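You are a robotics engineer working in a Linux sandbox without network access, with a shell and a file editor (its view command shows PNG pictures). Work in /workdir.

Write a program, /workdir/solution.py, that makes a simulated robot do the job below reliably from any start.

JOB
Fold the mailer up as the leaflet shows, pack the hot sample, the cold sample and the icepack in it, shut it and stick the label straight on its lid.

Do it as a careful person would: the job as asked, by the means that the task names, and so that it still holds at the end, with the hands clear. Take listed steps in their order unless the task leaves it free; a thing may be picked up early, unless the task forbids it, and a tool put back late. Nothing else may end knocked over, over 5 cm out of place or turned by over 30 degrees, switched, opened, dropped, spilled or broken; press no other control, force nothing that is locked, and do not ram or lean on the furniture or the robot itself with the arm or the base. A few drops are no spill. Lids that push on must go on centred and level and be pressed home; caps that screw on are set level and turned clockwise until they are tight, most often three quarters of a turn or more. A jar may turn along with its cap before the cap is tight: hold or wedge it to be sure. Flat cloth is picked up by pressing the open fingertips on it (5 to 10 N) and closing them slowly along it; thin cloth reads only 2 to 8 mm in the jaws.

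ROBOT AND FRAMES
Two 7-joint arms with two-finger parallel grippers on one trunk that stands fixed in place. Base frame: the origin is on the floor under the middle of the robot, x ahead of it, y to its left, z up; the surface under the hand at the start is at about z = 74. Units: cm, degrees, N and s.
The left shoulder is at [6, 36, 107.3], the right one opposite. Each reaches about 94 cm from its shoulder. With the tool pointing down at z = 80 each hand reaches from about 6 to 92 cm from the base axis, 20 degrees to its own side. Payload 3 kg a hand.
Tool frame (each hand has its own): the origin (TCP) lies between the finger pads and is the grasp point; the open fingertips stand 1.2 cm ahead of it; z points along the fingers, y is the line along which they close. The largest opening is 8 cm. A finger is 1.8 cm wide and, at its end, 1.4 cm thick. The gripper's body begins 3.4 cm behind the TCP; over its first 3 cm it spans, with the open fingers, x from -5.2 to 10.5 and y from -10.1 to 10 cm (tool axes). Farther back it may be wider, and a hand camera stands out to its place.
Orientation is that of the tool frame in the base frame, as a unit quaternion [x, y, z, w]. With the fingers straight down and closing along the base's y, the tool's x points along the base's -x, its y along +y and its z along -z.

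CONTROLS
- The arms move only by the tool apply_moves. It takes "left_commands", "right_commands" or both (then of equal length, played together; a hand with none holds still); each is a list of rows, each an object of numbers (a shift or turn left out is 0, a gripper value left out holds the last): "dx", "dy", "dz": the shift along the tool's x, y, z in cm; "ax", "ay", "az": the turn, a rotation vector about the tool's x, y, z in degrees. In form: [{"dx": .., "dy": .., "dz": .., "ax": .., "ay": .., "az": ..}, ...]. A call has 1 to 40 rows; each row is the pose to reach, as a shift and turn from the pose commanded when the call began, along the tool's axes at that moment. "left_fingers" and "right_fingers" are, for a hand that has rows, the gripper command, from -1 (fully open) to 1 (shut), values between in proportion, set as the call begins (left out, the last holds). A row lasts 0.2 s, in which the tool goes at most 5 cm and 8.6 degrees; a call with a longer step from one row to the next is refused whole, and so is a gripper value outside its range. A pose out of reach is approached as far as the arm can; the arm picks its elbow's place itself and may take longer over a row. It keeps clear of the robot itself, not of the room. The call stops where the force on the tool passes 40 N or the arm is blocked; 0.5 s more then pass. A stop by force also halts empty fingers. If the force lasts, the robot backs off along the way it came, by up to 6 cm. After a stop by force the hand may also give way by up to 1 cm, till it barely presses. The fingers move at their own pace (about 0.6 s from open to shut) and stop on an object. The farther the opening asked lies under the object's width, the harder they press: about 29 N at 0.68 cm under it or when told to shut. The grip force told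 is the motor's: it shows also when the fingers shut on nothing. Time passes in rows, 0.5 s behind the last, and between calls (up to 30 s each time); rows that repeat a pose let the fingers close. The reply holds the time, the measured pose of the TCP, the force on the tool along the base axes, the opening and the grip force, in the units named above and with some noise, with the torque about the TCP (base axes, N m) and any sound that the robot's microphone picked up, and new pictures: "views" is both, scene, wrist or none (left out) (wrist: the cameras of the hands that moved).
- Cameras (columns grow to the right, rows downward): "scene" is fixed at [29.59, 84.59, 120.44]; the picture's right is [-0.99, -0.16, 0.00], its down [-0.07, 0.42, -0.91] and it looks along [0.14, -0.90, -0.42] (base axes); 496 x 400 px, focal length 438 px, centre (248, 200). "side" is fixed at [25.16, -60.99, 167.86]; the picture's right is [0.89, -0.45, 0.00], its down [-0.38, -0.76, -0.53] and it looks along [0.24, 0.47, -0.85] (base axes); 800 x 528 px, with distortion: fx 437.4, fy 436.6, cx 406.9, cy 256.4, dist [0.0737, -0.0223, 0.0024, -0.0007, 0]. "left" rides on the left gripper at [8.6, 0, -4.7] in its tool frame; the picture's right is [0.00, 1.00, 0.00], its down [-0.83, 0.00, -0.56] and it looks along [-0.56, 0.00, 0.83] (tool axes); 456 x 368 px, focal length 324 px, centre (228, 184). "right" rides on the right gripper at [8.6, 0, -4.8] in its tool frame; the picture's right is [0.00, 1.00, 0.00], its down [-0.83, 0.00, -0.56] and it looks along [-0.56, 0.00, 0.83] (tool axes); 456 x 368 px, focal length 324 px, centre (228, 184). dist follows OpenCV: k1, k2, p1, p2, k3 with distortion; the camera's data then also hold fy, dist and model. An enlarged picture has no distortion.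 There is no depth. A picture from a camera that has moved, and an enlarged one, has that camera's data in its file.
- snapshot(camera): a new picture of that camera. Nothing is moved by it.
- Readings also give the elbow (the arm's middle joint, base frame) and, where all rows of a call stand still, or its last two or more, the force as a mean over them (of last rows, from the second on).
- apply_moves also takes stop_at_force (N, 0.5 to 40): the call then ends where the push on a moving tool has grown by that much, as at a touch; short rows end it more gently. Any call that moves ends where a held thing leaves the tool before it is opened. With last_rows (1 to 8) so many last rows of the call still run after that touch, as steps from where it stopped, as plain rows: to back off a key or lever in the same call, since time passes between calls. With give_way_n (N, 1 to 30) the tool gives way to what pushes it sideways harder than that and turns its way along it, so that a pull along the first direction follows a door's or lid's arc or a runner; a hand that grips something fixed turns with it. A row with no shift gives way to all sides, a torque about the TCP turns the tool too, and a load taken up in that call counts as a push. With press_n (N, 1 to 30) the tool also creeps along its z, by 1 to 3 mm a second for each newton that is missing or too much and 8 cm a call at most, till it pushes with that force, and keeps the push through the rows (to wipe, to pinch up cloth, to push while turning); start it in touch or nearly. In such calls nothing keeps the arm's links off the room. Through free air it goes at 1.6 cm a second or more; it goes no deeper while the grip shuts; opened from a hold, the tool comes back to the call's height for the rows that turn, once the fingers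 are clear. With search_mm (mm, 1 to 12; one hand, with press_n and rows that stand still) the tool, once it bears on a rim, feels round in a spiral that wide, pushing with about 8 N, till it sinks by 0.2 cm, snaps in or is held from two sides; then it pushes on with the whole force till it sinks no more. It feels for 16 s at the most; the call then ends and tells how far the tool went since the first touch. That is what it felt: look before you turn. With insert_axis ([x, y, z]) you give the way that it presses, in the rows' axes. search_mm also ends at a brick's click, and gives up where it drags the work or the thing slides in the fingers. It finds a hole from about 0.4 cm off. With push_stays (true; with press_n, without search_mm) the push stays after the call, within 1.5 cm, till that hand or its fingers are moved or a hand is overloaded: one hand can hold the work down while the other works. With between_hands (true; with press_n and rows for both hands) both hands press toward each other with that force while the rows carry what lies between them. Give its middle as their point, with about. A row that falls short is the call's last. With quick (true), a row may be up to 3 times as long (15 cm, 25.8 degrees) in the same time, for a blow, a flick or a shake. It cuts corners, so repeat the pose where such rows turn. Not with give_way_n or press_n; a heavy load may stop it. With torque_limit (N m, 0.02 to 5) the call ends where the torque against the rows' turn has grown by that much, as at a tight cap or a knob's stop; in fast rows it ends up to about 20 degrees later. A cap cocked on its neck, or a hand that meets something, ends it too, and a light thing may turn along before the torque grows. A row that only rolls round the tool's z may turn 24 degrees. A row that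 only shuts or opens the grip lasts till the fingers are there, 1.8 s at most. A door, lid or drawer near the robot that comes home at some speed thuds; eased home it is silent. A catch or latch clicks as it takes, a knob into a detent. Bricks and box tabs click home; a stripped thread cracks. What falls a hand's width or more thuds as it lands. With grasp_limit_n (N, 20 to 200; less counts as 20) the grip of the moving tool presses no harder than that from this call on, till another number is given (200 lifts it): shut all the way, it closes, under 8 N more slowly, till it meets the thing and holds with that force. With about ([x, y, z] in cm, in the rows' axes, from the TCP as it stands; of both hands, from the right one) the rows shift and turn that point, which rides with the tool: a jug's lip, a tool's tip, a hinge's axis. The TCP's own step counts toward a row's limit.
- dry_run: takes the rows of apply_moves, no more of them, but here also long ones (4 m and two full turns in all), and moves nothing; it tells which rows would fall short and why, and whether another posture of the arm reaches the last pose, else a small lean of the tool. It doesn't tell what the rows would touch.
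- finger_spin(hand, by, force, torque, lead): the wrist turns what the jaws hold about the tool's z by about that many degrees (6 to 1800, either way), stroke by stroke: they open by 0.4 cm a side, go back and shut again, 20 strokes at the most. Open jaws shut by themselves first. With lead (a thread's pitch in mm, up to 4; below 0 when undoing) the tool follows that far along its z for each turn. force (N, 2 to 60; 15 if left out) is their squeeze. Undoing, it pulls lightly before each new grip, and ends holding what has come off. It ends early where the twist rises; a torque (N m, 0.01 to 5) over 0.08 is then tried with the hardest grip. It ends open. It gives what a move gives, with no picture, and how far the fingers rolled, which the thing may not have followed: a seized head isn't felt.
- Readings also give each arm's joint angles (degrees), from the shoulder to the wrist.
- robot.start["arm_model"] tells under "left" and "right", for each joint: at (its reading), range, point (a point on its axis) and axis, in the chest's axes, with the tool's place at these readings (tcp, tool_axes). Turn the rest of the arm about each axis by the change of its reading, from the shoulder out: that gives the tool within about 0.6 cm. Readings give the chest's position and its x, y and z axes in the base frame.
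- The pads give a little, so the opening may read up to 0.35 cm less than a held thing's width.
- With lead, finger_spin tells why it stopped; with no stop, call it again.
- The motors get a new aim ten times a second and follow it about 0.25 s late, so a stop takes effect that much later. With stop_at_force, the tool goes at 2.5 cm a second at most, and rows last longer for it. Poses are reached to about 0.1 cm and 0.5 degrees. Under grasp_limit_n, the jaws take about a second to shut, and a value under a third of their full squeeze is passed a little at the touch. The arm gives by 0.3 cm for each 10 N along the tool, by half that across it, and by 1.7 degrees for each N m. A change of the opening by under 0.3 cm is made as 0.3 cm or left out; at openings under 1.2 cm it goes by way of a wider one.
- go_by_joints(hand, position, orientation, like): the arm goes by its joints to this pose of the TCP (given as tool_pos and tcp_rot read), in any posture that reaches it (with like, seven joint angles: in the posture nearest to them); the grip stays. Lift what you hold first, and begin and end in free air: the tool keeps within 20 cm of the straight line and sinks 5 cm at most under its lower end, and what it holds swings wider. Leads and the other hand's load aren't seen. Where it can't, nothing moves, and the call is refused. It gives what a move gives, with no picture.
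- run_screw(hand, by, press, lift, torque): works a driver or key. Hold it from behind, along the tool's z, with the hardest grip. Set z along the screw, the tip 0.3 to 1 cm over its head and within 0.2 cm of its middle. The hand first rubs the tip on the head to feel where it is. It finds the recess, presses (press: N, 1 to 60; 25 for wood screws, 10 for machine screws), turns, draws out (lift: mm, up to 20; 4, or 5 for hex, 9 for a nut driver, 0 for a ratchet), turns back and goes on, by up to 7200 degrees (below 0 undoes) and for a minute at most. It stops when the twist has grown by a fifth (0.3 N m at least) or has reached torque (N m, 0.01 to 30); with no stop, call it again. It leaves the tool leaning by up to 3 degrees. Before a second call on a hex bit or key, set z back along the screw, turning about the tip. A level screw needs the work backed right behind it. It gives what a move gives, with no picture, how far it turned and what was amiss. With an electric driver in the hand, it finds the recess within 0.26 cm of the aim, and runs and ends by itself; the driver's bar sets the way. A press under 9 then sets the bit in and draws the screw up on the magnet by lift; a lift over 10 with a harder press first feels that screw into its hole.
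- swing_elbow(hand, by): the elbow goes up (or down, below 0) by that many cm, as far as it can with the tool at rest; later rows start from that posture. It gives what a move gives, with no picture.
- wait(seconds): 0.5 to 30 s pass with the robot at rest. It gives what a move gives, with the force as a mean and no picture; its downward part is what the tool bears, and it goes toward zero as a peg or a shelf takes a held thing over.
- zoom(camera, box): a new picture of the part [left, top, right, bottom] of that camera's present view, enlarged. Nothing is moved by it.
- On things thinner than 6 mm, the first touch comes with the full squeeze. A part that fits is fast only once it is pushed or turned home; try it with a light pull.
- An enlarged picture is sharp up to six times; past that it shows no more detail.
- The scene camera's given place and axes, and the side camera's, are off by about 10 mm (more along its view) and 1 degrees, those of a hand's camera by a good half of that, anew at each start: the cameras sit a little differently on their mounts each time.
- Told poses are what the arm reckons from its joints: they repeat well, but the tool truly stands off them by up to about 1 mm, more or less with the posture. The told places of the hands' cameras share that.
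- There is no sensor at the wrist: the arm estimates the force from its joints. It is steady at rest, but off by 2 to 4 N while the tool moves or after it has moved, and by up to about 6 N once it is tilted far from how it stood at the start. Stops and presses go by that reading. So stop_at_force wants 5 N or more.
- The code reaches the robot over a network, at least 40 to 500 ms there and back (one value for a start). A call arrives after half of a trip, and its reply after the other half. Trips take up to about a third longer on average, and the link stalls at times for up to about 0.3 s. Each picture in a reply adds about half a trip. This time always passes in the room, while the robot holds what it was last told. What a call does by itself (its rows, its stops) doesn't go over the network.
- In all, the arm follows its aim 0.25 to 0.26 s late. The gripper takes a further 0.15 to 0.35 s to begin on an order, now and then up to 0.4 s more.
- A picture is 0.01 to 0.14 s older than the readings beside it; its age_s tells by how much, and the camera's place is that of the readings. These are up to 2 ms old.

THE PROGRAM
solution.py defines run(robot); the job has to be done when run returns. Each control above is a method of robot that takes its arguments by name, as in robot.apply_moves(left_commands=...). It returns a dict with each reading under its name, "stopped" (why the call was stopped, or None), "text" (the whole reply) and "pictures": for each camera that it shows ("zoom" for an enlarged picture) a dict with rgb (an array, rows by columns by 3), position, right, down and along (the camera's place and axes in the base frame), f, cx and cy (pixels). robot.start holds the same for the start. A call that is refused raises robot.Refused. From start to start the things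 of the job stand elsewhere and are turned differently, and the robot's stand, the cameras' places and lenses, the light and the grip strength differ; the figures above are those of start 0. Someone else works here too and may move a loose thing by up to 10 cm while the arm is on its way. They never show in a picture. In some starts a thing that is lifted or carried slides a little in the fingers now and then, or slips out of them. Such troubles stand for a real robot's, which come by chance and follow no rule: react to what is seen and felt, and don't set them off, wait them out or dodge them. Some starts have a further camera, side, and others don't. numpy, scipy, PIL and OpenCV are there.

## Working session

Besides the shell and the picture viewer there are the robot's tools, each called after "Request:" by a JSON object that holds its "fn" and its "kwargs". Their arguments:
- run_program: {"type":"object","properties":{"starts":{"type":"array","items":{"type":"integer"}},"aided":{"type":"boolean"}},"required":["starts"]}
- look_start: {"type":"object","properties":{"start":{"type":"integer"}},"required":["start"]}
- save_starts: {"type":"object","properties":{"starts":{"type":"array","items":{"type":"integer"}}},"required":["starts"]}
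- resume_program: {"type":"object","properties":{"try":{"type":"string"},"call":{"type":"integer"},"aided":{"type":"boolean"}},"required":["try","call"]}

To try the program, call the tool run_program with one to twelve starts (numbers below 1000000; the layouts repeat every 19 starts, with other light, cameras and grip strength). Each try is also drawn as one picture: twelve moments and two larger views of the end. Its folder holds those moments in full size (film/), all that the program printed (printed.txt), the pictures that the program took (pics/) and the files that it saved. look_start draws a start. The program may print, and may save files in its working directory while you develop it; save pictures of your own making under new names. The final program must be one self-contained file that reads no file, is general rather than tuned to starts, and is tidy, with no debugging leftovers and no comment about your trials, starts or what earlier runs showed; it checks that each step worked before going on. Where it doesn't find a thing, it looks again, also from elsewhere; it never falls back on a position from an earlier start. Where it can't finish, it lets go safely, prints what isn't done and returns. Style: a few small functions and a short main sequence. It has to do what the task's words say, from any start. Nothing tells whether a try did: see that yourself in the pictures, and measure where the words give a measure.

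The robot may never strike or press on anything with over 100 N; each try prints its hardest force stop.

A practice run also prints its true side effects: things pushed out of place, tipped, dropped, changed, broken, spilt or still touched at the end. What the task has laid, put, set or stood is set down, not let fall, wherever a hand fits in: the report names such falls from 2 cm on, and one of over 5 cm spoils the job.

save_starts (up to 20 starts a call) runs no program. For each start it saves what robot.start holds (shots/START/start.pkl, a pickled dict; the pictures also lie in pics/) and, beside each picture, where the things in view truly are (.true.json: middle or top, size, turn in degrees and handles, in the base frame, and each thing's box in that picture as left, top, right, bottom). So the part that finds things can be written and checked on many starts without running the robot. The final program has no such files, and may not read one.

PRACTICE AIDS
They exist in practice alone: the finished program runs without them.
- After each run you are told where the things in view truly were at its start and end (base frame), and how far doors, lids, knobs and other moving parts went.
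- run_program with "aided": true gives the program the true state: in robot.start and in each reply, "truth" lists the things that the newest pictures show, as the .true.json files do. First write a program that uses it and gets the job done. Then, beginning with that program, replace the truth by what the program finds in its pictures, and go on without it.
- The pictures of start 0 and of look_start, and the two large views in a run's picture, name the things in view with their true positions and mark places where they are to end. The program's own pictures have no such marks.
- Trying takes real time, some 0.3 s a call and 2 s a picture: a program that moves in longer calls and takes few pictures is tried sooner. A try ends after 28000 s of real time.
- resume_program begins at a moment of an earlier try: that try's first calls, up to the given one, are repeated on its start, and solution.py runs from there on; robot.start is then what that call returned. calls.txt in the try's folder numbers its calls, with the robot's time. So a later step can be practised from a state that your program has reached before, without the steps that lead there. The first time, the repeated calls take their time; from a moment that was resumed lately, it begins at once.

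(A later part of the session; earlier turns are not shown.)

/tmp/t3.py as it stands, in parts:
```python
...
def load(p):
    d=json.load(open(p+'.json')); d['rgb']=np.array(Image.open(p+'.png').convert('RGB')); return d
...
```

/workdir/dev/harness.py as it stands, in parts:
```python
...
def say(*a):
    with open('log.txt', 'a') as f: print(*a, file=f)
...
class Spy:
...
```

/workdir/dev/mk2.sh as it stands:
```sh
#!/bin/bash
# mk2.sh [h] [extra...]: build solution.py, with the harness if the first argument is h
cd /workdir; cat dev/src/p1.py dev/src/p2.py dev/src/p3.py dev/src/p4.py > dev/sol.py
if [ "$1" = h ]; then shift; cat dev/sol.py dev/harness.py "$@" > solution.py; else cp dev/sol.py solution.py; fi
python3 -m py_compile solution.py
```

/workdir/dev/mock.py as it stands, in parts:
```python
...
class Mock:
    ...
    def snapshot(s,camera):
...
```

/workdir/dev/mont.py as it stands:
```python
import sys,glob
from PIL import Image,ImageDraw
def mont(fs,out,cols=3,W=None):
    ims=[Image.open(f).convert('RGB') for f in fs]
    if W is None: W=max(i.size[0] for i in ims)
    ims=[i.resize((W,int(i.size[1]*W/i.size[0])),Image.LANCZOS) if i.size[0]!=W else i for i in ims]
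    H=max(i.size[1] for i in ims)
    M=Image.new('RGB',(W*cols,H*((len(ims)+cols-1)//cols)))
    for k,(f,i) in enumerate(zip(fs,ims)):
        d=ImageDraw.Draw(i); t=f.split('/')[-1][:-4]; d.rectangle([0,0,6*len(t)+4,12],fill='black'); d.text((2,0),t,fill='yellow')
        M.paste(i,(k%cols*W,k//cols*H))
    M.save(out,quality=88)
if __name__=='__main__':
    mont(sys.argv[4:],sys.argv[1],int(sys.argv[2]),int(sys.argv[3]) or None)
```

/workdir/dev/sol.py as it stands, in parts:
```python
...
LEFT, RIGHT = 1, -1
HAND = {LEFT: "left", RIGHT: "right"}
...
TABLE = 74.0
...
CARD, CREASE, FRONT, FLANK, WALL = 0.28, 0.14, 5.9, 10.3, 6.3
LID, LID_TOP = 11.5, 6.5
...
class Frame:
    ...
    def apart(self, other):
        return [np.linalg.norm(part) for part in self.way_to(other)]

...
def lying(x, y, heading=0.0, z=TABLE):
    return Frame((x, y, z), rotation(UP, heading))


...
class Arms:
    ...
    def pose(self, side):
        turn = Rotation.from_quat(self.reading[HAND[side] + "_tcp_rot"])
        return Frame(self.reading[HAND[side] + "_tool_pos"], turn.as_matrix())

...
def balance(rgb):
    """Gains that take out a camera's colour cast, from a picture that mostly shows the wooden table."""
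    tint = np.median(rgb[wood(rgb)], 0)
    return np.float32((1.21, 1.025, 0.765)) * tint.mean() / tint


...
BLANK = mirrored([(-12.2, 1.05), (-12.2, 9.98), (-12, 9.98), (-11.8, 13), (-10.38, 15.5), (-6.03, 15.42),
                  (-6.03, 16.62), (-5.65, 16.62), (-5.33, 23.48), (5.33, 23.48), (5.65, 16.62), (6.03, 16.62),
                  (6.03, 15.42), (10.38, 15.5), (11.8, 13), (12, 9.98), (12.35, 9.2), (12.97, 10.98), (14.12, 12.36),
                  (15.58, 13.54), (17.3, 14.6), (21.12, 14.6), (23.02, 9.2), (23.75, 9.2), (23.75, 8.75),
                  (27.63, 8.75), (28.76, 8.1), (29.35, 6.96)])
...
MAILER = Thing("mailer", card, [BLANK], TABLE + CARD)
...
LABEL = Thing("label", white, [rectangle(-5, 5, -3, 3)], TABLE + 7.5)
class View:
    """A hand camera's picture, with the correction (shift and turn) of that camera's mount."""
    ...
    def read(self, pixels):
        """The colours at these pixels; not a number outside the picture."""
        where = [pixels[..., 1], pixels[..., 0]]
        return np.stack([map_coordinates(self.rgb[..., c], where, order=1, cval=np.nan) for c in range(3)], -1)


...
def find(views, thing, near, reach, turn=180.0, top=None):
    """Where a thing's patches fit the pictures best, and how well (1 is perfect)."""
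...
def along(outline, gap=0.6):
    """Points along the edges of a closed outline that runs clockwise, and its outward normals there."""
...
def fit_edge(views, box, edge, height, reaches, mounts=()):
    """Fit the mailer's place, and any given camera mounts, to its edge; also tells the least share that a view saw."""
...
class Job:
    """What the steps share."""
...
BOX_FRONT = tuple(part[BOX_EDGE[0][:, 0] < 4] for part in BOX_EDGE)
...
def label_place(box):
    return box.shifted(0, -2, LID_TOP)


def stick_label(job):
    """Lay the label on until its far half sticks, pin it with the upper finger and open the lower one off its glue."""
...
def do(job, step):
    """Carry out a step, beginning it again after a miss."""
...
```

```bash
cd /workdir; P=runs/129_start89/pics; Q=runs/125_start70/pics; python3 dev/mont.py /tmp/m.jpg 4 400 $P/256_right.png $P/258_right.png $P/267_right.png $P/270_left.png $(ls $Q/*.png | tail -9 | head -4)
cat > /tmp/lab.py <<'E'
import sys,glob,json,numpy as np
from PIL import Image
exec(open('/workdir/dev/sol.py').read())
def pic(f):
    j=json.load(open(f[:-4]+'.json')); j['rgb']=np.array(Image.open(f).convert('RGB')); return j
if __name__=='__main__':
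  print(json.load(open(glob.glob('/workdir/runs/129_start89/pics/*right.json')[0])))
E
python3 /tmp/lab.py
```

```text
{'position': [42.33, -34.55, 108.39], 'right': [-0.9961, 0.0874, -0.0005], 'down': [0.0601, 0.6896, 0.7217], 'along': [0.0635, 0.7189, -0.6922], 'f': 324.3, 'cx': 228.0, 'cy': 184.0, 'age_s': 0.024}
```

View /tmp/m.jpg

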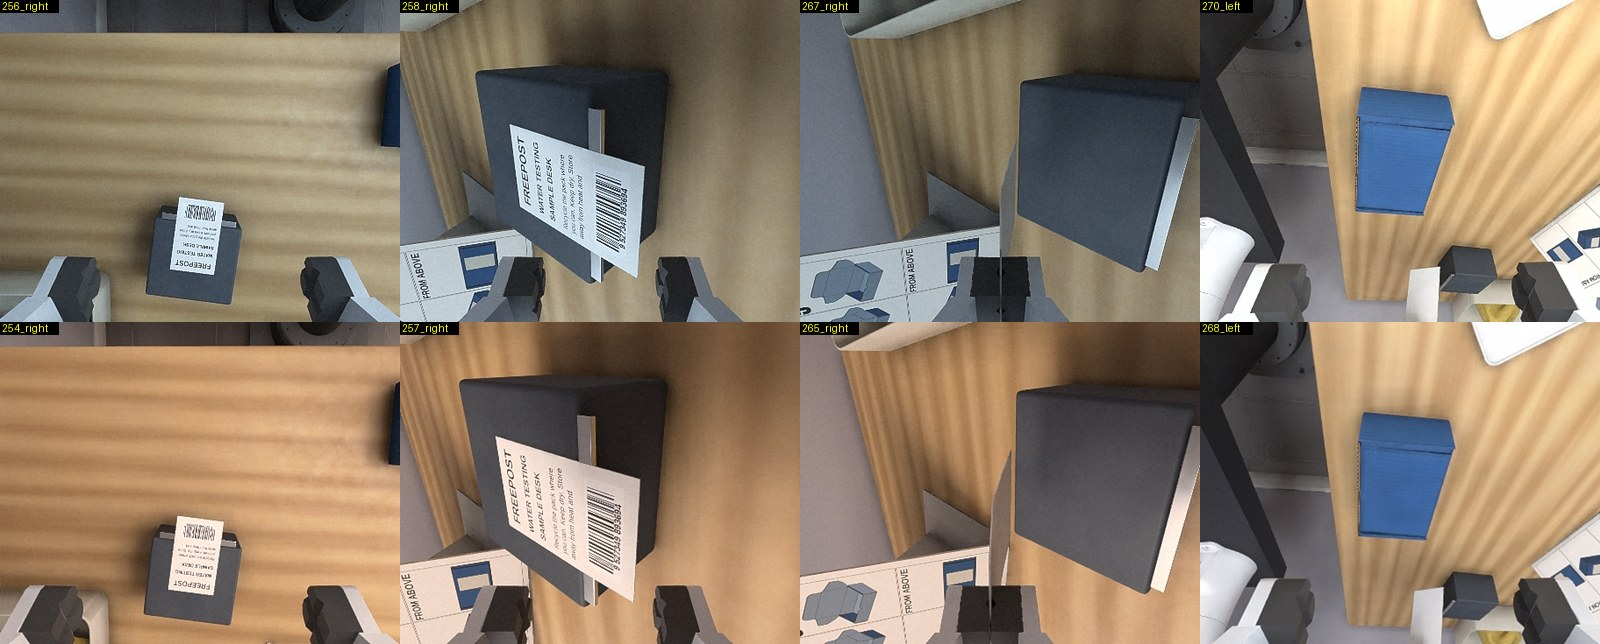

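```bash
cd /workdir; cat > /tmp/lab2.py <<'E'
exec(open('/tmp/lab.py').read().split("if __name__")[0])
np.set_printoptions(precision=2,suppress=True,linewidth=200)
T={}
for i in range(19):
    for f in glob.glob(f'/workdir/shots/{i}/pics/*.true.json'):
        for t in json.load(open(f))['things']:
            if t['name']=='label': T[i]=t
skew={69:-1,70:0,71:-1,72:0,73:0,74:0,75:0,83:0,84:0,85:0,86:1,87:-1,88:-1,89:4,90:-1,91:-1,92:0,93:0,94:-2}
for d in sorted(glob.glob('/workdir/runs/12[459]_start*')):
    n=int(d.split('start')[1]); t=T.get(n%19)
    if not t: continue
    R=[pic(f) for f in sorted(glob.glob(d+'/pics/*right.png'))[-8:]]
    k=[i for i,p in enumerate(R) if abs(p['position'][2]-117.4)<1.5 and p['position'][1]<-25 and p['along'][2]<-0.98]
    if not k: print(d,[ (p['position'],p['along']) for p in R]); continue
    p1,p2=R[k[-1]],R[k[-1]+1]
    r=np.array(p2['right']); h=(np.degrees(np.arctan2(r[1],r[0]))+90)%180-90
    first=pic(sorted(glob.glob(d+'/pics/*right.png'))[1]); g=balance(np.float32(first['rgb']))
    f1=find([View(p1,g,np.zeros(6))],LABEL,lying(*t['centre'][:2]),6)
    print(d[14:],'true',t['yaw']+90,'cam2 right heading %.1f'%(h-t['yaw']-90),'find(no mount) %.1f'%((f1[0].heading-t['yaw']-90+90)%180-90),round(float(f1[1]),2),'skew',skew.get(n))
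E
python3 /tmp/lab2.py
```

```text
124_start57 true 24.0 cam2 right heading 0.9 find(no mount) 1.0 0.94 skew None
124_start58 true -20.0 cam2 right heading 1.2 find(no mount) 1.0 0.79 skew None
124_start59 true 16.0 cam2 right heading 0.3 find(no mount) -1.0 0.96 skew None
124_start60 true -20.0 cam2 right heading 0.7 find(no mount) 1.0 0.93 skew None
124_start61 true -10.0 cam2 right heading -0.2 find(no mount) 0.0 0.87 skew None
124_start62 true -31.0 cam2 right heading -0.3 find(no mount) 0.0 0.95 skew None
124_start63 true 2.0 cam2 right heading 1.1 find(no mount) 1.0 0.74 skew None
124_start64 true -13.0 cam2 right heading -0.2 find(no mount) 1.0 0.92 skew None
124_start65 true 7.0 cam2 right heading 0.8 find(no mount) 1.0 0.9 skew None
124_start66 true -2.0 cam2 right heading 0.4 find(no mount) -1.0 0.88 skew None
124_start67 true -8.0 cam2 right heading 0.2 find(no mount) 0.0 0.84 skew None
124_start68 true -20.0 cam2 right heading 0.9 find(no mount) 1.0 0.76 skew None
125_start69 true 25.0 cam2 right heading -0.0 find(no mount) 0.0 0.84 skew -1
125_start70 true -8.0 cam2 right heading -0.2 find(no mount) 0.0 0.94 skew 0
125_start71 true -16.0 cam2 right heading 0.0 find(no mount) 0.0 0.96 skew -1
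125_start72 true -25.0 cam2 right heading 0.1 find(no mount) -2.0 0.77 skew 0
125_start73 true -25.0 cam2 right heading -0.1 find(no mount) 0.0 0.96 skew 0
125_start74 true 9.0 cam2 right heading 1.0 find(no mount) 1.0 0.9 skew 0
125_start75 true -23.0 cam2 right heading 0.3 find(no mount) 0.0 0.91 skew 0
129_start83 true -13.0 cam2 right heading 1.0 find(no mount) -3.0 0.76 skew 0
129_start84 true 7.0 cam2 right heading 1.0 find(no mount) 1.0 0.85 skew 0
129_start85 true -2.0 cam2 right heading -0.9 find(no mount) 1.0 0.92 skew 0
129_start86 true -8.0 cam2 right heading 0.2 find(no mount) 0.0 0.93 skew 1
129_start87 true -20.0 cam2 right heading 0.9 find(no mount) 0.0 0.93 skew -1
129_start88 true 25.0 cam2 right heading 0.1 find(no mount) 0.0 0.91 skew -1
129_start89 true -8.0 cam2 right heading 0.4 find(no mount) 1.0 0.94 skew 4
129_start90 true -16.0 cam2 right heading 0.1 find(no mount) 0.0 0.91 skew -1
129_start91 true -25.0 cam2 right heading -0.1 find(no mount) -2.0 0.77 skew -1
129_start92 true -25.0 cam2 right heading -0.1 find(no mount) 1.0 0.92 skew 0
129_start93 true 9.0 cam2 right heading 0.9 find(no mount) 1.0 0.92 skew 0
129_start94 true -23.0 cam2 right heading 0.0 find(no mount) 0.0 0.82 skew -2
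```

```bash
cd /workdir; cat > /tmp/lab3.py <<'E'
exec(open('/tmp/lab.py').read().split("if __name__")[0])
np.set_printoptions(precision=2,suppress=True,linewidth=200)
true={70:(45.5,-1.7,-1),71:(46.3,-5.5,0),72:(45.9,.8,0),73:(46.9,.1,-2),74:(45.7,-1,-2),75:(45.8,.4,0),83:(46.2,0,0),84:(46.3,.3,-2),85:(45.7,.7,-3),86:(45.5,.3,-2),87:(45.8,.3,-2),88:(45.6,-2.8,-2),89:(45.7,-2,-3),90:(45.8,-5.5,-1),91:(45.8,.5,-1),92:(45.9,.6,0),93:(46.1,-1.1,0),94:(46.3,.8,-4)}
skew={69:-1,70:0,71:-1,72:0,73:0,74:0,75:0,83:0,84:0,85:0,86:1,87:-1,88:-1,89:4,90:-1,91:-1,92:0,93:0,94:-2}
for d in sorted(glob.glob('/workdir/runs/12[59]_start*')):
    n=int(d.split('start')[1])
    if n not in true: continue
    p=pic(sorted(glob.glob(d+'/pics/*right.png'))[-1])
    tgt=np.array(p['position'])+45*np.array(p['along'])
    print(n,'box used',tgt[:2],'true',true[n],'skew',skew[n])
E
python3 /tmp/lab3.py; sed -n '/^def stick_label/,/^def press_label/p' dev/src/p4.py | head -3; python3 - <<'E'
from PIL import Image
import glob
fs=[]
for s in ('129_start89','125_start70','129_start94','129_start86'):
    f=sorted(glob.glob(f'/workdir/runs/{s}/pics/*left.png'))[-4]; fs.append(f)
    g=sorted(glob.glob(f'/workdir/runs/{s}/pics/*right.png'))[-3]; fs.append(g)
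M=Image.new('RGB',(1600,400+400))
for i,f in enumerate(fs):
    im=Image.open(f)
    box=(178,270,318,368) if 'left' in f else (158,130,318,368)
    c=im.crop(box); k=min(400/c.size[0],400/c.size[1]); c=c.resize((int(c.size[0]*k),int(c.size[1]*k)),Image.LANCZOS)
    M.paste(c,(i//2*400,i%2*400))
M.save('/tmp/m.jpg',quality=90)
E
```

```text
70 box used [45.47 -1.56] true (45.5, -1.7, -1) skew 0
71 box used [45.58 -5.38] true (46.3, -5.5, 0) skew -1
72 box used [45.61  0.91] true (45.9, 0.8, 0) skew 0
73 box used [46.5  0.1] true (46.9, 0.1, -2) skew 0
74 box used [45.5 -1. ] true (45.7, -1, -2) skew 0
75 box used [45.58  0.44] true (45.8, 0.4, 0) skew 0
83 box used [46.04  0.15] true (46.2, 0, 0) skew 0
84 box used [45.91  0.58] true (46.3, 0.3, -2) skew 0
85 box used [45.52  0.12] true (45.7, 0.7, -3) skew 0
86 box used [45.19  0.18] true (45.5, 0.3, -2) skew 1
87 box used [45.62  0.06] true (45.8, 0.3, -2) skew -1
88 box used [45.51 -2.56] true (45.6, -2.8, -2) skew -1
89 box used [45.18 -2.2 ] true (45.7, -2, -3) skew 4
90 box used [45.27 -5.5 ] true (45.8, -5.5, -1) skew -1
91 box used [45.59  0.13] true (45.8, 0.5, -1) skew -1
92 box used [45.73  0.36] true (45.9, 0.6, 0) skew 0
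93 box used [45.57 -0.92] true (46.1, -1.1, 0) skew 0
94 box used [45.91  0.33] true (46.3, 0.8, -4) skew -2
def stick_label(job):
    """Lay the label on until its far half sticks, pin it with the upper finger and open the lower one off its glue."""
    arms, side = job.arms, job.camera_side
```

View /tmp/m.jpg

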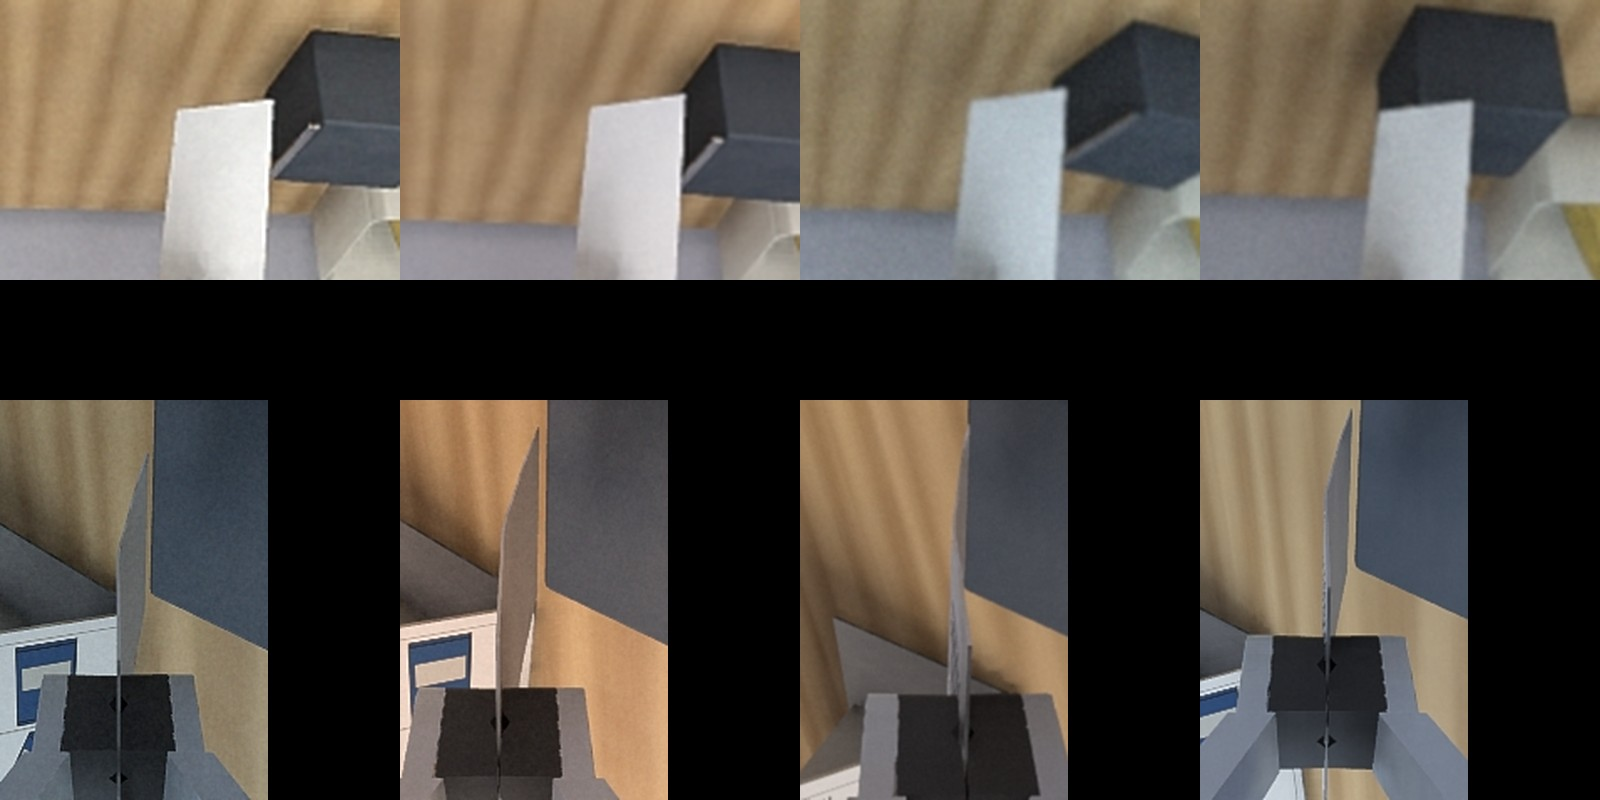

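```bash
cd /workdir; cat > /tmp/lab4.py <<'E'
exec(open('/tmp/lab.py').read().split("if __name__")[0])
np.set_printoptions(precision=2,suppress=True,linewidth=200)
true={70:(45.5,-1.7,-1),86:(45.5,.3,-2),89:(45.7,-2,-3),94:(46.3,.8,-4),87:(45.8,.3,-2),90:(45.8,-5.5,-1)}
for n in true:
    d=glob.glob(f'/workdir/runs/12[59]_start{n}')[0]
    fs=[f for f in sorted(glob.glob(d+'/pics/*.png')) if not f.split('/')[-1].startswith('000')]
    P=[pic(f) for f in fs[:4]]; side=['left' in f for f in fs[:4]]
    g={s:balance(np.float32(P[side.index(s)]['rgb'])) for s in (True,False)}; m={True:np.zeros(6),False:np.zeros(6)}
    V=[View(p,g[s],m[s]) for p,s in zip(P,side)]
    b,q=find(V[:2],MAILER,lying(47,0),35); fit_edge(V,b,along(BLANK),CARD,(20,10,4,3),[m[True],m[False]])
    L=[f for f in fs if 'left' in f]; R=[f for f in fs if 'right' in f]
    out=[]
    for f in (L[-6],L[-4],L[-3]):
        b,s=fit_edge([View(pic(f),g[True],m[True])],lying(*true[n]),BOX_FRONT,LID_TOP,(60,60,20,6,3)); out.append(np.array([b.x,b.y,b.heading,s]))
    VV=[View(pic(L[-3]),g[True],m[True]),View(pic(R[-2]),g[False],m[False])]
    b,s=fit_edge(VV,lying(*true[n]),BOX_FRONT,LID_TOP,(60,60,20,6,3))
    l,q=find(VV,LABEL,label_place(b),5,30,TABLE+LID_TOP)
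    print(n,true[n],*out,'both',np.array([b.x,b.y,b.heading]),'label',round(l.heading,1))
E
python3 /tmp/lab4.py
cat > dev/e79.py <<'E'

WATCH = ('peel_label', 'stick_label')
def run(robot):
    spy = Spy(robot); job = spy.job = Job(spy); arms = job.arms; job.attempt = 0
    job.box = lying(45.7, -2, -3); job.camera_side = RIGHT
    from PIL import Image
    import json
    def pic(f):
        j = json.load(open(f[:-4] + '.json')); j['rgb'] = np.array(Image.open(f).convert('RGB')); return j
    fs = [f for f in sorted(glob.glob('/workdir/runs/129_start89/pics/*.png')) if not f.split('/')[-1].startswith('000')][:4]
    P = [pic(f) for f in fs]; S = [LEFT if 'left' in f else RIGHT for f in fs]
    arms.gain = {s: balance(np.float32(P[S.index(s)]['rgb'])) for s in HAND}
    V = [View(p, arms.gain[s], arms.mount[s]) for p, s in zip(P, S)]
    fit_edge(V, find(V[:2], MAILER, lying(47, 0), 35)[0], along(BLANK), CARD, (20, 10, 4, 3), list(arms.mount.values()))
    try:
        for step in (peel_label, stick_label, press_label): do(job, step)
    except Trouble as e: print('FAILED', e)
E
dev/mk2.sh h dev/e79.py
```

```text
70 (45.5, -1.7, -1) [45.43 -1.7  -1.29  1.  ] [45.43 -1.7  -1.24  1.  ] [45.6  -1.76 -1.28  1.  ] both [45.61 -1.74 -1.16] label -2.2
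86 (45.5, 0.3, -2) [45.24  0.22 -0.86  1.  ] [45.23  0.21 -0.81  1.  ] [45.48  0.39 -1.59  1.  ] both [45.5   0.4  -1.37] label -2.4
89 (45.7, -2, -3) [45.2  -2.2  -3.22  1.  ] [45.2  -2.21 -3.2   1.  ] [45.63 -2.18 -3.83  1.  ] both [45.63 -2.21 -3.55] label -0.6
94 (46.3, 0.8, -4) [45.91  0.18 -2.88  1.  ] [45.91  0.19 -2.82  1.  ] [46.34  0.55 -5.18  0.98] both [46.34  0.56 -5.1 ] label -6.1
87 (45.8, 0.3, -2) [45.81  0.01 -0.58  1.  ] [45.82  0.02 -0.52  1.  ] [45.83  0.13 -2.77  1.  ] both [45.81  0.14 -2.79] label -3.8
90 (45.8, -5.5, -1) [45.44 -5.5  -1.96  1.  ] [45.44 -5.5  -1.97  1.  ] [45.72 -5.49 -1.73  0.85] both [45.72 -5.48 -1.64] label -1.6
```

Request:
{"fn": "resume_program", "kwargs": {"try": "129_start89", "call": 214, "aided": true}}

```text
start 89: the program ran to its end; ended at 550 s after 40 calls; force stops 0; side effects: none; picture: runs/130_start89/film.png
truly, at the start (base frame, cm): mailer middle [52.7, -5.2, 74.1], turned -69.0 degrees; hot sample middle [59.3, 24.1, 75.2], turned 35.0 degrees; mailer inside top [53.1, -5.0, 74.3], turned -69.0 degrees; cold sample middle [54.7, 30.0, 75.2], turned 38.0 degrees; icepack middle [50.1, 35.9, 75.2], turned 41.0 degrees; label middle [62.8, -41.4, 81.5], turned -98.0 degrees; mailer right outer wall middle [57.5, -17.8, 74.1], turned to -0.0 degrees (shut 90.0, open 0.0); mailer right wall top middle [58.7, -21.0, 74.1], turned to 0.0 degrees (shut 90.0, open 0.0); mailer right inner wall middle [60.0, -24.2, 74.1], turned to 0.0 degrees (shut 90.0, open 0.0); mailer right front ear middle [48.8, -20.1, 74.1], turned to -0.0 degrees (shut 90.0, open 0.0); mailer right back ear middle [65.5, -13.8, 74.1], turned to 0.0 degrees (shut 90.0, open 0.0); mailer front wall middle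 [44.3, -8.4, 74.1], turned to 0.0 degrees (shut 90.0, open 0.0); mailer back wall middle [61.2, -1.9, 74.1], turned to -0.0 degrees (shut 90.0, open 0.0); mailer right lid wing middle [73.6, -9.5, 74.1], turned to 0.0 degrees (shut 90.0, open 0.0); sample tray middle [54.7, 30.0, 74.4], turned 38.0 degrees; label feeder middle [66.1, -41.9, 77.7], turned -98.0 degrees
truly, at the end (base frame, cm): mailer middle [45.5, -2.1, 74.1], turned -92.0 degrees; hot sample middle [45.2, -7.7, 75.1], turned 178.0 degrees; mailer inside top [45.9, -2.1, 74.3], turned -92.0 degrees; cold sample middle [45.2, -2.7, 75.1], turned 177.0 degrees; icepack middle [45.1, 2.3, 75.1], turned 178.0 degrees; label middle [44.9, -3.9, 80.4], turned -92.0 degrees; mailer left wall top middle [45.8, 7.9, 80.5], turned to 87.9 degrees (shut 90.0, open 0.0); mailer right wall top middle [45.1, -12.1, 80.5], turned to 87.2 degrees (shut 90.0, open 0.0); mailer left outer wall middle [45.8, 8.3, 77.3], turned to 89.6 degrees (shut 90.0, open 0.0); mailer left lid wing middle [45.8, 6.7, 77.9], turned to 101.2 degrees (shut 90.0, open 0.0); mailer right outer wall middle [45.1, -12.4, 77.3], turned to 89.6 degrees (shut 90.0, open 0.0); mailer left front ear middle [42.5, 8.0, 77.2], turned to 89.5 degrees (shut 90.0, open 0.0); mailer left inner wall middle [45.8, 7.6, 77.4], turned to 91.5 degrees (shut 90.0, open 0.0); mailer right lid wing middle [45.3, -10.7, 77.9], turned to 103.2 degrees (shut 90.0, open 0.0); mailer right inner wall middle [45.2, -11.7, 77.4], turned to 92.1 degrees (shut 90.0, open 0.0); mailer right front ear middle [41.8, -12.0, 77.2], turned to 89.5 degrees (shut 90.0, open 0.0)
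truly, parts that move: mailer right outer wall turns from 90 (shut) to 0 (open) degrees: -0 at the start, -0.5 to 90.4 on the way, 89.6 at the end; mailer right wall top turns from 90 (shut) to 0 (open) degrees: 0 at the start, 0 to 98.6 on the way, 87.2 at the end; mailer right inner wall turns from 90 (shut) to 0 (open) degrees: 0 at the start, 0 to 108.6 on the way, 92.1 at the end; mailer right front ear turns from 90 (shut) to 0 (open) degrees: -0 at the start, -0 to 158.3 on the way, 89.5 at the end; mailer right back ear turns from 90 (shut) to 0 (open) degrees: 0 at the start, 0 to 152.6 on the way, 89.5 at the end; mailer front wall turns from 90 (shut) to 0 (open) degrees: 0 at the start, 0 to 92.3 on the way, 89.3 at the end; mailer back wall turns from 90 (shut) to 0 (open) degrees: -0 at the start, -0 to 138 on the way, 90.9 at the end; mailer right lid wing turns from 90 (shut) to 0 (open) degrees: 0 at the start, -0.6 to 172 on the way, 103.2 at the end
```

```bash
cd /workdir; f=$(ls runs/*/log.txt | tail -1); echo $f; sed -e 's/L F\[[^]]*\] o[0-9./]* //' -e 's/ q\[[^]]*\] e[-0-9]*//' -e 's/ [BFLRlt][a-z]*=[-0-9]*//g' $f | cut -c1-200
```

```text
runs/130_start89/log.txt
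   find mailer [53.03 -5.19 21.  ] 0.82 
   fit [52.64 -5.36 20.03] 0.84 
  1.0 search:572 peel_label:1178 R* F[1, 0, 1] o7.99/0 box[-0.4  0.   0.1] 1.0 tilt0 LAB[62.8, -41.4, 81.5]/-98.0/0 
   find label [ 62.73 -41.63 172.  ] 0.93 err[-0.07 -0.23  0.  ]
  3.1 peel_label:1183 R* F[-3, -1, -1] o4.39/0 box[-0.4  0.   0.1] 1.0 tilt0 LAB[62.8, -41.4, 81.5]/-98.0/0 
   find label [ 62.73 -41.47  -8.  ] 0.89 err[-0.07 -0.07  0.  ]
  5.2 peel_label:1188 R* F[-1, 0, 0] o4.39/0 box[-0.4  0.   0.1] 1.0 tilt0 LAB[62.8, -41.4, 81.5]/-98.0/0 
  6.4 peel_label:1189 R* F[-3, -2, -1] o4.42/1 box[-0.4  0.   0.1] 1.0 tilt0 LAB[62.9, -41.4, 82.1]/-98.0/0 
  7.5 peel_label:1191 R* F[0, -2, 1] o2.81/0 box[-0.4  0.   0.1] 1.0 tilt0 LAB[63.0, -41.5, 82.3]/-98.0/0 
  8.5 peel_label:1191 R* F[0, -2, 1] o1.32/0 box[-0.4  0.   0.1] 1.0 tilt0 LAB[63.0, -41.5, 82.7]/-98.0/15 
  9.4 peel_label:1191 R* F[0, -1, 0] o0.03/45 box[-0.4  0.   0.1] 1.0 tilt0 LAB[62.9, -41.5, 82.9]/-98.0/5 
  10.0 peel_label:1192 R* F[-2, -1, -2] o0.03/45 box[-0.4  0.   0.1] 1.0 tilt0 LAB[64.0, -41.7, 86.1]/-98.0/54 
  11.0 peel_label:1193 R* F[-1, -2, 0] o0.03/45 box[-0.4  0.   0.1] 1.0 tilt0 LAB[65.7, -41.9, 89.7]/-98.0/54 
  13.7 regroup:232 peel_label:1196 R* F[2, -1, 2] o0.03/45 box[-0.4  0.   0.1] 1.0 tilt0 LAB[67.0, -42.7, 95.5]/-128.0/71 
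  14.4 stick_label:1209 R* F[0, 0, 0] o0.03/45 box[-0.4  0.   0.1] 1.0 tilt0 LAB[50.7, -15.4, 94.0]/-133.0/90 
   fit [45.19 -2.19 -3.2 ] 1.0 err[-0.11 -0.19 -1.2 ]
  16.2 stick_label:1219 R* F[-2, -1, 0] o0.03/45 box[0.1 0.2 0.1] 1.2 tilt0 LAB[46.7, -4.0, 85.9]/-93.0/53 
  17.2 stick_label:1221 R* F[-1, -3, 2] o0.03/45 box[-0.1  0.1  0.1] 1.2 tilt0 LAB[45.0, -3.9, 81.9]/-92.0/2 
  18.1 stick_label:1223 R* F[-1, -3, 1] o1.35/0 box[-0.1  0.1  0.1] 1.2 tilt0 LAB[45.0, -4.0, 81.9]/-92.0/5 
  19.9 stick_label:1223 R* F[-1, -3, 0] o2.34/0 box[-0.1  0.2  0.1] 1.2 tilt0 LAB[45.0, -3.9, 82.0]/-92.0/6 
  20.3 stick_label:1223 R* F[-1, -1, 1] o3.33/0 box[-0.1  0.1  0.1] 1.2 tilt0 LAB[45.0, -3.9, 82.0]/-92.0/6 
  21.6 stick_label:1223 R* F[0, -1, 0] o4.22/0 box[-0.1  0.2  0.1] 1.2 tilt0 LAB[45.1, -3.9, 82.0]/-92.0/3 
  22.2 stick_label:1223 R* F[1, 0, 3] o4.22/0 box[-0.2  0.2  0.1] 1.2 tilt0 LAB[45.1, -3.9, 81.7]/-92.0/2 
  23.1 stick_label:1224 R* F[-3, -4, 13] o4.19/0 box[-0.1  0.2  0.1] 1.2 tilt0 LAB[45.3, -3.9, 81.7]/-92.0/2 
  24.5 stick_label:1226 R* F[4, -1, 9] o5.54/2 box[0.1 0.2 0.1] 1.2 tilt0 LAB[44.8, -3.9, 80.8]/-92.0/2 
  25.4 stick_label:1226 R* F[5, 0, 8] o6.86/1 box[0.2 0.2 0.1] 2.2 tilt0 LAB[44.9, -3.9, 80.4]/-92.0/2 
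  26.8 stick_label:1226 R* F[2, -1, 8] o7.99/0 box[0.3 0.1 0.1] 1.2 tilt0 LAB[44.9, -3.9, 80.4]/-92.0/2 
  27.6 stick_label:1227 R* F[0, 0, -1] o7.99/0 box[0.3 0.1 0.1] 1.2 tilt0 LAB[44.9, -3.9, 80.4]/-92.0/2 
  28.3 regroup:232 press_label:1237 R* F[-1, 0, 0] o7.99/0 box[0.3 0.1 0.1] 1.2 tilt0 LAB[44.9, -3.9, 80.4]/-92.0/2 
  29.5 press_label:1239 R* F[0, 2, 1] o0.0/35 box[0.3 0.1 0.1] 1.2 tilt0 LAB[44.9, -3.9, 80.4]/-92.0/2 
  30.1 press_label:1240 R* F[0, 1, -1] o0.0/35 box[0.3 0.1 0.1] 1.2 tilt0 LAB[44.9, -3.9, 80.4]/-92.0/2 
  31.7 press_label:1239 R* F[-1, -1, 2] o0.0/35 box[0.3 0.1 0.1] 1.2 tilt0 LAB[44.9, -3.9, 80.4]/-92.0/2 
  32.4 press_label:1240 R* F[1, 0, -2] o0.0/35 box[0.3 0.1 0.1] 1.2 tilt0 LAB[44.9, -3.9, 80.4]/-92.0/2 
  33.0 press_label:1239 R* F[0, 0, 2] o0.0/35 box[0.3 0.1 0.1] 1.2 tilt0 LAB[44.9, -3.9, 80.4]/-92.0/2 
  34.6 press_label:1240 R* F[1, 0, -2] o0.0/35 box[0.3 0.1 0.1] 1.2 tilt0 LAB[44.9, -3.9, 80.4]/-92.0/2 
  35.1 press_label:1241 R* F[1, 3, -1] o7.99/0 box[0.3 0.1 0.1] 1.2 tilt0 LAB[44.9, -3.9, 80.4]/-92.0/2 
   fit [45.42 -2.25 -2.7 ] 0.83 err[-0.08 -0.15 -0.7 ]
   find label [44.86 -4.02 -4.7 ] 0.88 err[-0.04 -0.12 -2.7 ]
```

```bash
cd /workdir; ls runs/130_start89/pics | tr '\n' ' '; python3 dev/mont.py /tmp/m.jpg 4 400 $(ls runs/130_start89/pics/*right.png | tail -14 | head -12)
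```

```text
255_left.json 255_left.png 257_right.json 257_right.png 258_right.json 258_right.png 259_right.json 259_right.png 260_right.json 260_right.png 261_right.json 261_right.png 263_right.json 263_right.png 264_right.json 264_right.png 265_right.json 265_right.png 266_right.json 266_right.png 267_right.json 267_right.png 268_right.json 268_right.png 270_right.json 270_right.png 271_left.json 271_left.png 272_right.json 272_right.png 273_right.json 273_right.png 275_right.json 275_right.png 276_right.json 276_right.png 277_right.json 277_right.png 278_right.json 278_right.png 279_right.json 279_right.png 280_right.json 280_right.png 281_right.json 281_right.png 282_right.json 282_right.png 283_right.json 283_right.png 284_right.json 284_right.png 294_left.json 294_left.png 295_right.json 295_right.png 296_left.json 296_left.png 297_right.json 297_right.png 298_left.json 298_left.png 
```

View /tmp/m.jpg

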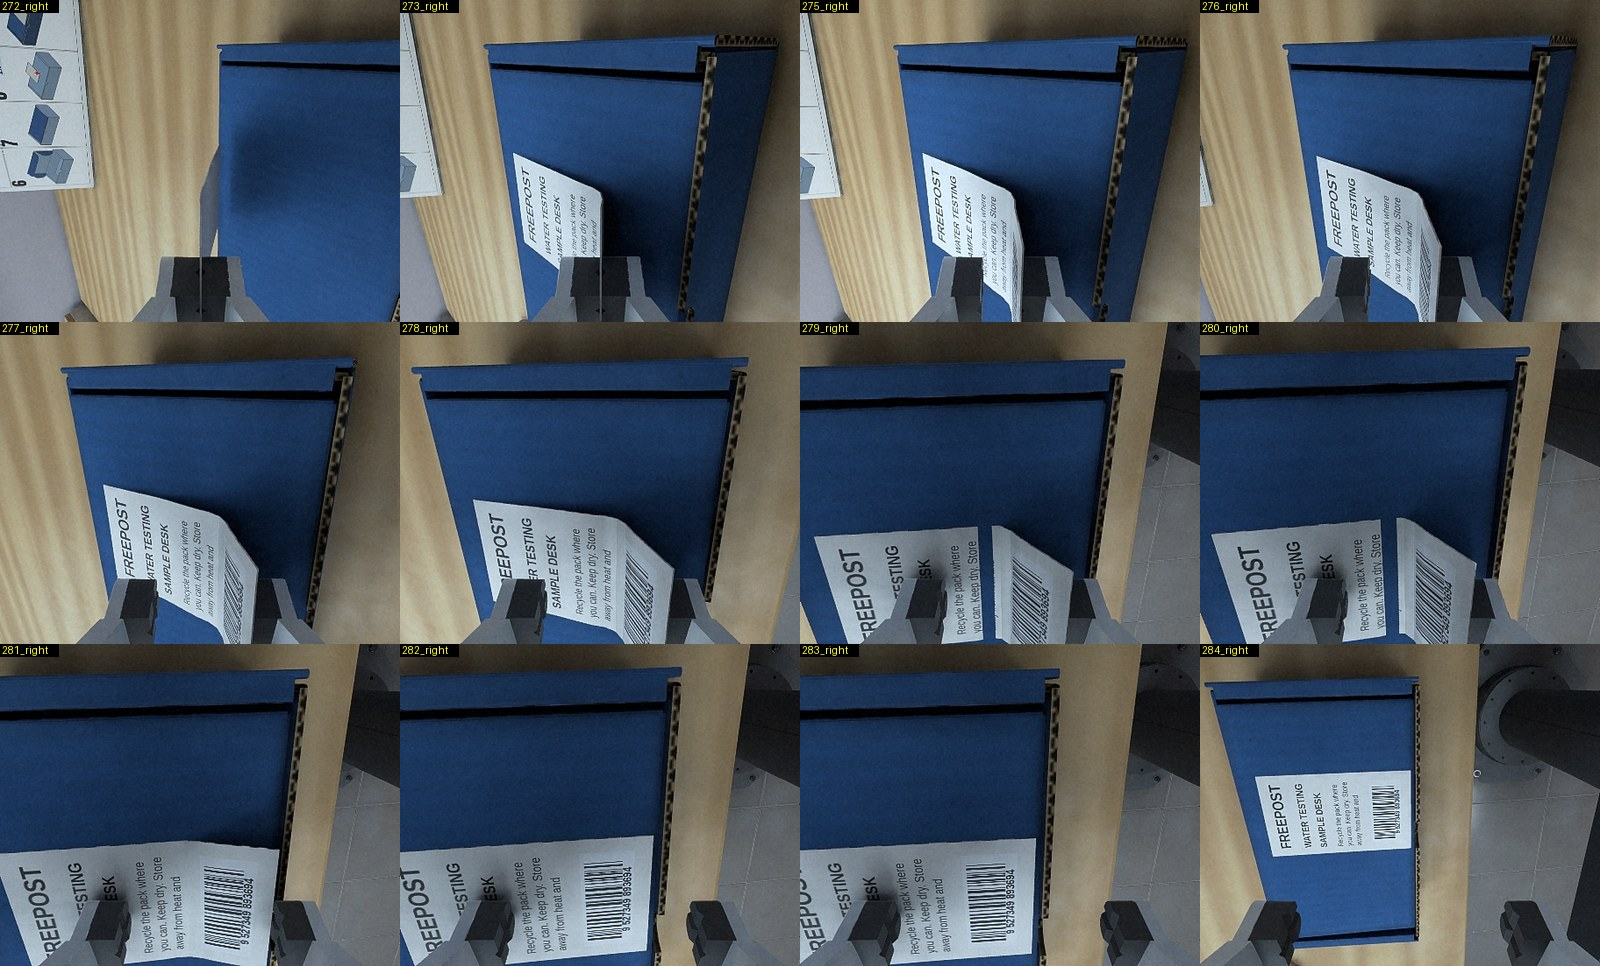

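```bash
cd /workdir; cat > dev/e80.py <<'E'

WATCH = ()
def run(robot):
    spy = Spy(robot); job = spy.job = Job(spy); arms = job.arms; job.attempt = 0
    job.box = lying(45.2, -2.21, -3.2); job.camera_side = RIGHT
    say('start', [t for t in robot.start.get('truth', []) if t['name'] == 'label'])
    for c in ('left', 'right'):
        r = robot.snapshot(camera=c); say(c, [t for t in r['truth'] if t['name'] in ('label', 'mailer')])
    globals()['locate_box'] = lambda job, *s: None
    globals()['WATCH'] = ('stick_label',)
    real, n = arms.go, [0]
    def go(side, *poses, **k):
        n[0] += 1
        if n[0] <= 2:
            arms.aim[side] = poses[-1]; say('skip', poses[-1].apart(arms.pose(side)))
        else: real(side, *poses, **k)
    arms.go = go
    try: stick_label(job)
    except Trouble as e: print('FAILED', e)
E
dev/mk2.sh h dev/e80.py
```

```text
(no output)
```

Request:
{"fn": "resume_program", "kwargs": {"try": "129_start89", "call": 230, "aided": true}}

```text
start 89: the program ran to its end; ended at 528 s after 13 calls; force stops 0; side effects: none; picture: runs/131_start89/film.png
truly, at the start (base frame, cm): mailer middle [52.7, -5.2, 74.1], turned -69.0 degrees; hot sample middle [59.3, 24.1, 75.2], turned 35.0 degrees; mailer inside top [53.1, -5.0, 74.3], turned -69.0 degrees; cold sample middle [54.7, 30.0, 75.2], turned 38.0 degrees; icepack middle [50.1, 35.9, 75.2], turned 41.0 degrees; label middle [62.8, -41.4, 81.5], turned -98.0 degrees; mailer right outer wall middle [57.5, -17.8, 74.1], turned to -0.0 degrees (shut 90.0, open 0.0); mailer right wall top middle [58.7, -21.0, 74.1], turned to 0.0 degrees (shut 90.0, open 0.0); mailer right inner wall middle [60.0, -24.2, 74.1], turned to 0.0 degrees (shut 90.0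, open 0.0); mailer right front ear middle [48.8, -20.1, 74.1], turned to -0.0 degrees (shut 90.0, open 0.0); mailer right back ear middle [65.5, -13.8, 74.1], turned to 0.0 degrees (shut 90.0, open 0.0); mailer front wall middle [44.3, -8.4, 74.1], turned to 0.0 degrees (shut 90.0, open 0.0); mailer back wall middle [61.2, -1.9, 74.1], turned to -0.0 degrees (shut 90.0, open 0.0); mailer right lid wing middle [73.6, -9.5, 74.1], turned to 0.0 degrees (shut 90.0, open 0.0); sample tray middle [54.7, 30.0, 74.4], turned 38.0 degrees; label feeder middle [66.1, -41.9, 77.7], turned -98.0 degrees
truly, at the end (base frame, cm): mailer middle [45.6, -2.1, 74.1], turned -91.0 degrees; label middle [45.0, -3.9, 80.4], turned -92.0 degrees; mailer lid middle [45.6, -2.1, 80.2], turned to 91.1 degrees (shut 90.0, open 0.0); mailer front wall middle [39.7, -1.9, 77.3], turned to 89.2 degrees (shut 90.0, open 0.0); mailer tuck flap middle [40.0, -1.9, 77.2], turned to 88.5 degrees (shut 90.0, open 0.0); mailer right wall top middle [45.4, -12.1, 80.5], turned to 87.2 degrees (shut 90.0, open 0.0); mailer right lid wing middle [45.4, -10.7, 77.9], turned to 103.1 degrees (shut 90.0, open 0.0); mailer right front ear middle [42.1, -12.0, 77.2], turned to 89.5 degrees (shut 90.0, open 0.0); mailer right inner wall middle [45.4, -11.7, 77.4], turned to 92.1 degrees (shut 90.0, open 0.0); mailer left wall top middle [45.8, 8.0, 80.5], turned to 87.8 degrees (shut 90.0, open 0.0); mailer right outer wall middle [45.4, -12.4, 77.3], turned to 89.6 degrees (shut 90.0, open 0.0); mailer back wall middle [51.4, -2.2, 77.3], turned to 91.2 degrees (shut 90.0, open 0.0); mailer left lid wing middle [45.9, 6.7, 77.9], turned to 101.2 degrees (shut 90.0, open 0.0); mailer left front ear middle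 [42.5, 8.0, 77.2], turned to 89.5 degrees (shut 90.0, open 0.0); mailer left inner wall middle [45.8, 7.6, 77.4], turned to 91.5 degrees (shut 90.0, open 0.0); mailer left outer wall middle [45.8, 8.3, 77.3], turned to 89.6 degrees (shut 90.0, open 0.0)
truly, parts that move: mailer right outer wall turns from 90 (shut) to 0 (open) degrees: -0 at the start, -0 to 89.6 on the way, 89.6 at the end; mailer right wall top turns from 90 (shut) to 0 (open) degrees: 0 at the start, 0 to 87.3 on the way, 87.2 at the end; mailer right inner wall turns from 90 (shut) to 0 (open) degrees: 0 at the start, 0 to 92.1 on the way, 92.1 at the end; mailer right front ear turns from 90 (shut) to 0 (open) degrees: -0 at the start, -0 to 89.5 on the way, 89.5 at the end; mailer right back ear turns from 90 (shut) to 0 (open) degrees: 0 at the start, 0 to 0 on the way, 0 at the end; mailer front wall turns from 90 (shut) to 0 (open) degrees: 0 at the start, 0 to 89.3 on the way, 89.2 at the end; mailer back wall turns from 90 (shut) to 0 (open) degrees: -0 at the start, -0 to 91.2 on the way, 91.2 at the end; mailer right lid wing turns from 90 (shut) to 0 (open) degrees: 0 at the start, 0 to 103.2 on the way, 103.1 at the end
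```

```bash
cd /workdir; f=$(ls runs/*/log.txt | tail -1); echo $f; sed -e 's/L F\[[^]]*\] o[0-9./]* //' -e 's/ q\[[^]]*\] e[-0-9]*//' -e 's/ [BFLRlt][a-z]*=[-0-9]*//g' $f | cut -c1-420
```

```text
runs/131_start89/log.txt
start [{'name': 'label', 'centre': [46.7, -4.0, 85.9], 'size': [6.0, 10.0, 0.0], 'yaw': -93.0, 'tilt': 54, 'foot_top_z': [82.0, 89.8]}]
left [{'name': 'label', 'centre': [46.8, -4.1, 85.9], 'size': [6.0, 10.0, 0.0], 'yaw': -93.0, 'tilt': 52, 'foot_top_z': [82.1, 89.8]}]
right [{'name': 'mailer', 'centre': [45.3, -2.0, 74.1], 'size': [20.6, 11.8, 0.3], 'yaw': -92.0, 'tilt': 0, 'foot_top_z': [74.0, 74.3]}, {'name': 'label', 'centre': [46.8, -4.1, 85.9], 'size': [6.0, 10.0, 0.0], 'yaw': -93.0, 'tilt': 52, 'foot_top_z': [82.0, 89.8]}]
skip [np.float64(16.017215235695286), np.float64(57.35098585745224)]
skip [np.float64(0.06891743470763334), np.float64(0.18830394107912513)]
  1.7 stick_label:1221 R* F[0, -4, 2] o0.03/45 box[-0.1  0.1  0.1] 1.2 tilt0 LAB[45.1, -3.9, 81.9]/-94.0/1 
  2.5 stick_label:1223 R* F[-2, -2, 0] o1.35/0 box[0.  0.2 0.1] 1.2 tilt0 LAB[45.1, -3.9, 82.0]/-93.0/6 
  3.4 stick_label:1223 R* F[-1, -3, 0] o2.34/0 box[0.  0.2 0.1] 1.2 tilt0 LAB[45.1, -3.9, 82.0]/-93.0/7 
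  4.8 stick_label:1223 R* F[-2, -3, 0] o3.33/0 box[0.  0.2 0.1] 1.2 tilt0 LAB[45.1, -3.9, 82.1]/-93.0/7 
  5.1 stick_label:1223 R* F[-1, 0, 1] o4.22/0 box[0.  0.2 0.1] 1.2 tilt0 LAB[45.2, -3.9, 82.1]/-93.0/3 
  6.7 stick_label:1223 R* F[2, -1, 2] o4.22/0 box[-0.1  0.1  0.1] 1.2 tilt0 LAB[45.2, -4.0, 81.7]/-93.0/2 
  7.6 stick_label:1224 R* F[-2, -4, 13] o4.19/0 box[0.  0.2 0.1] 1.2 tilt0 LAB[45.4, -4.0, 81.7]/-93.0/2 
  8.0 stick_label:1226 R* F[5, -2, 8] o5.54/1 box[0.3 0.2 0.1] 1.2 tilt0 LAB[44.9, -3.9, 80.4]/-93.0/2 
  9.4 stick_label:1226 R* F[4, 1, 8] o6.83/1 box[0.4 0.1 0.1] 1.2 tilt0 LAB[45.0, -3.9, 80.4]/-93.0/2 
  10.8 stick_label:1226 R* F[2, 0, 7] o7.99/0 box[0.4 0.1 0.1] 2.2 tilt0 LAB[45.1, -3.9, 80.4]/-92.0/2 
  11.3 stick_label:1227 R* F[2, -2, -2] o7.99/0 box[0.4 0.1 0.1] 2.2 tilt0 LAB[45.0, -3.9, 80.4]/-92.0/2 
```

```bash
cd /workdir; cat > solution.py <<'E'
def run(robot):
    r = robot.snapshot(camera='right'); print([(t['name'], t['centre'], t['yaw'], t['tilt']) for t in r['truth'] if t['name'] in ('label', 'mailer')], r['right_opening'])
E
```

```text
(no output)
```

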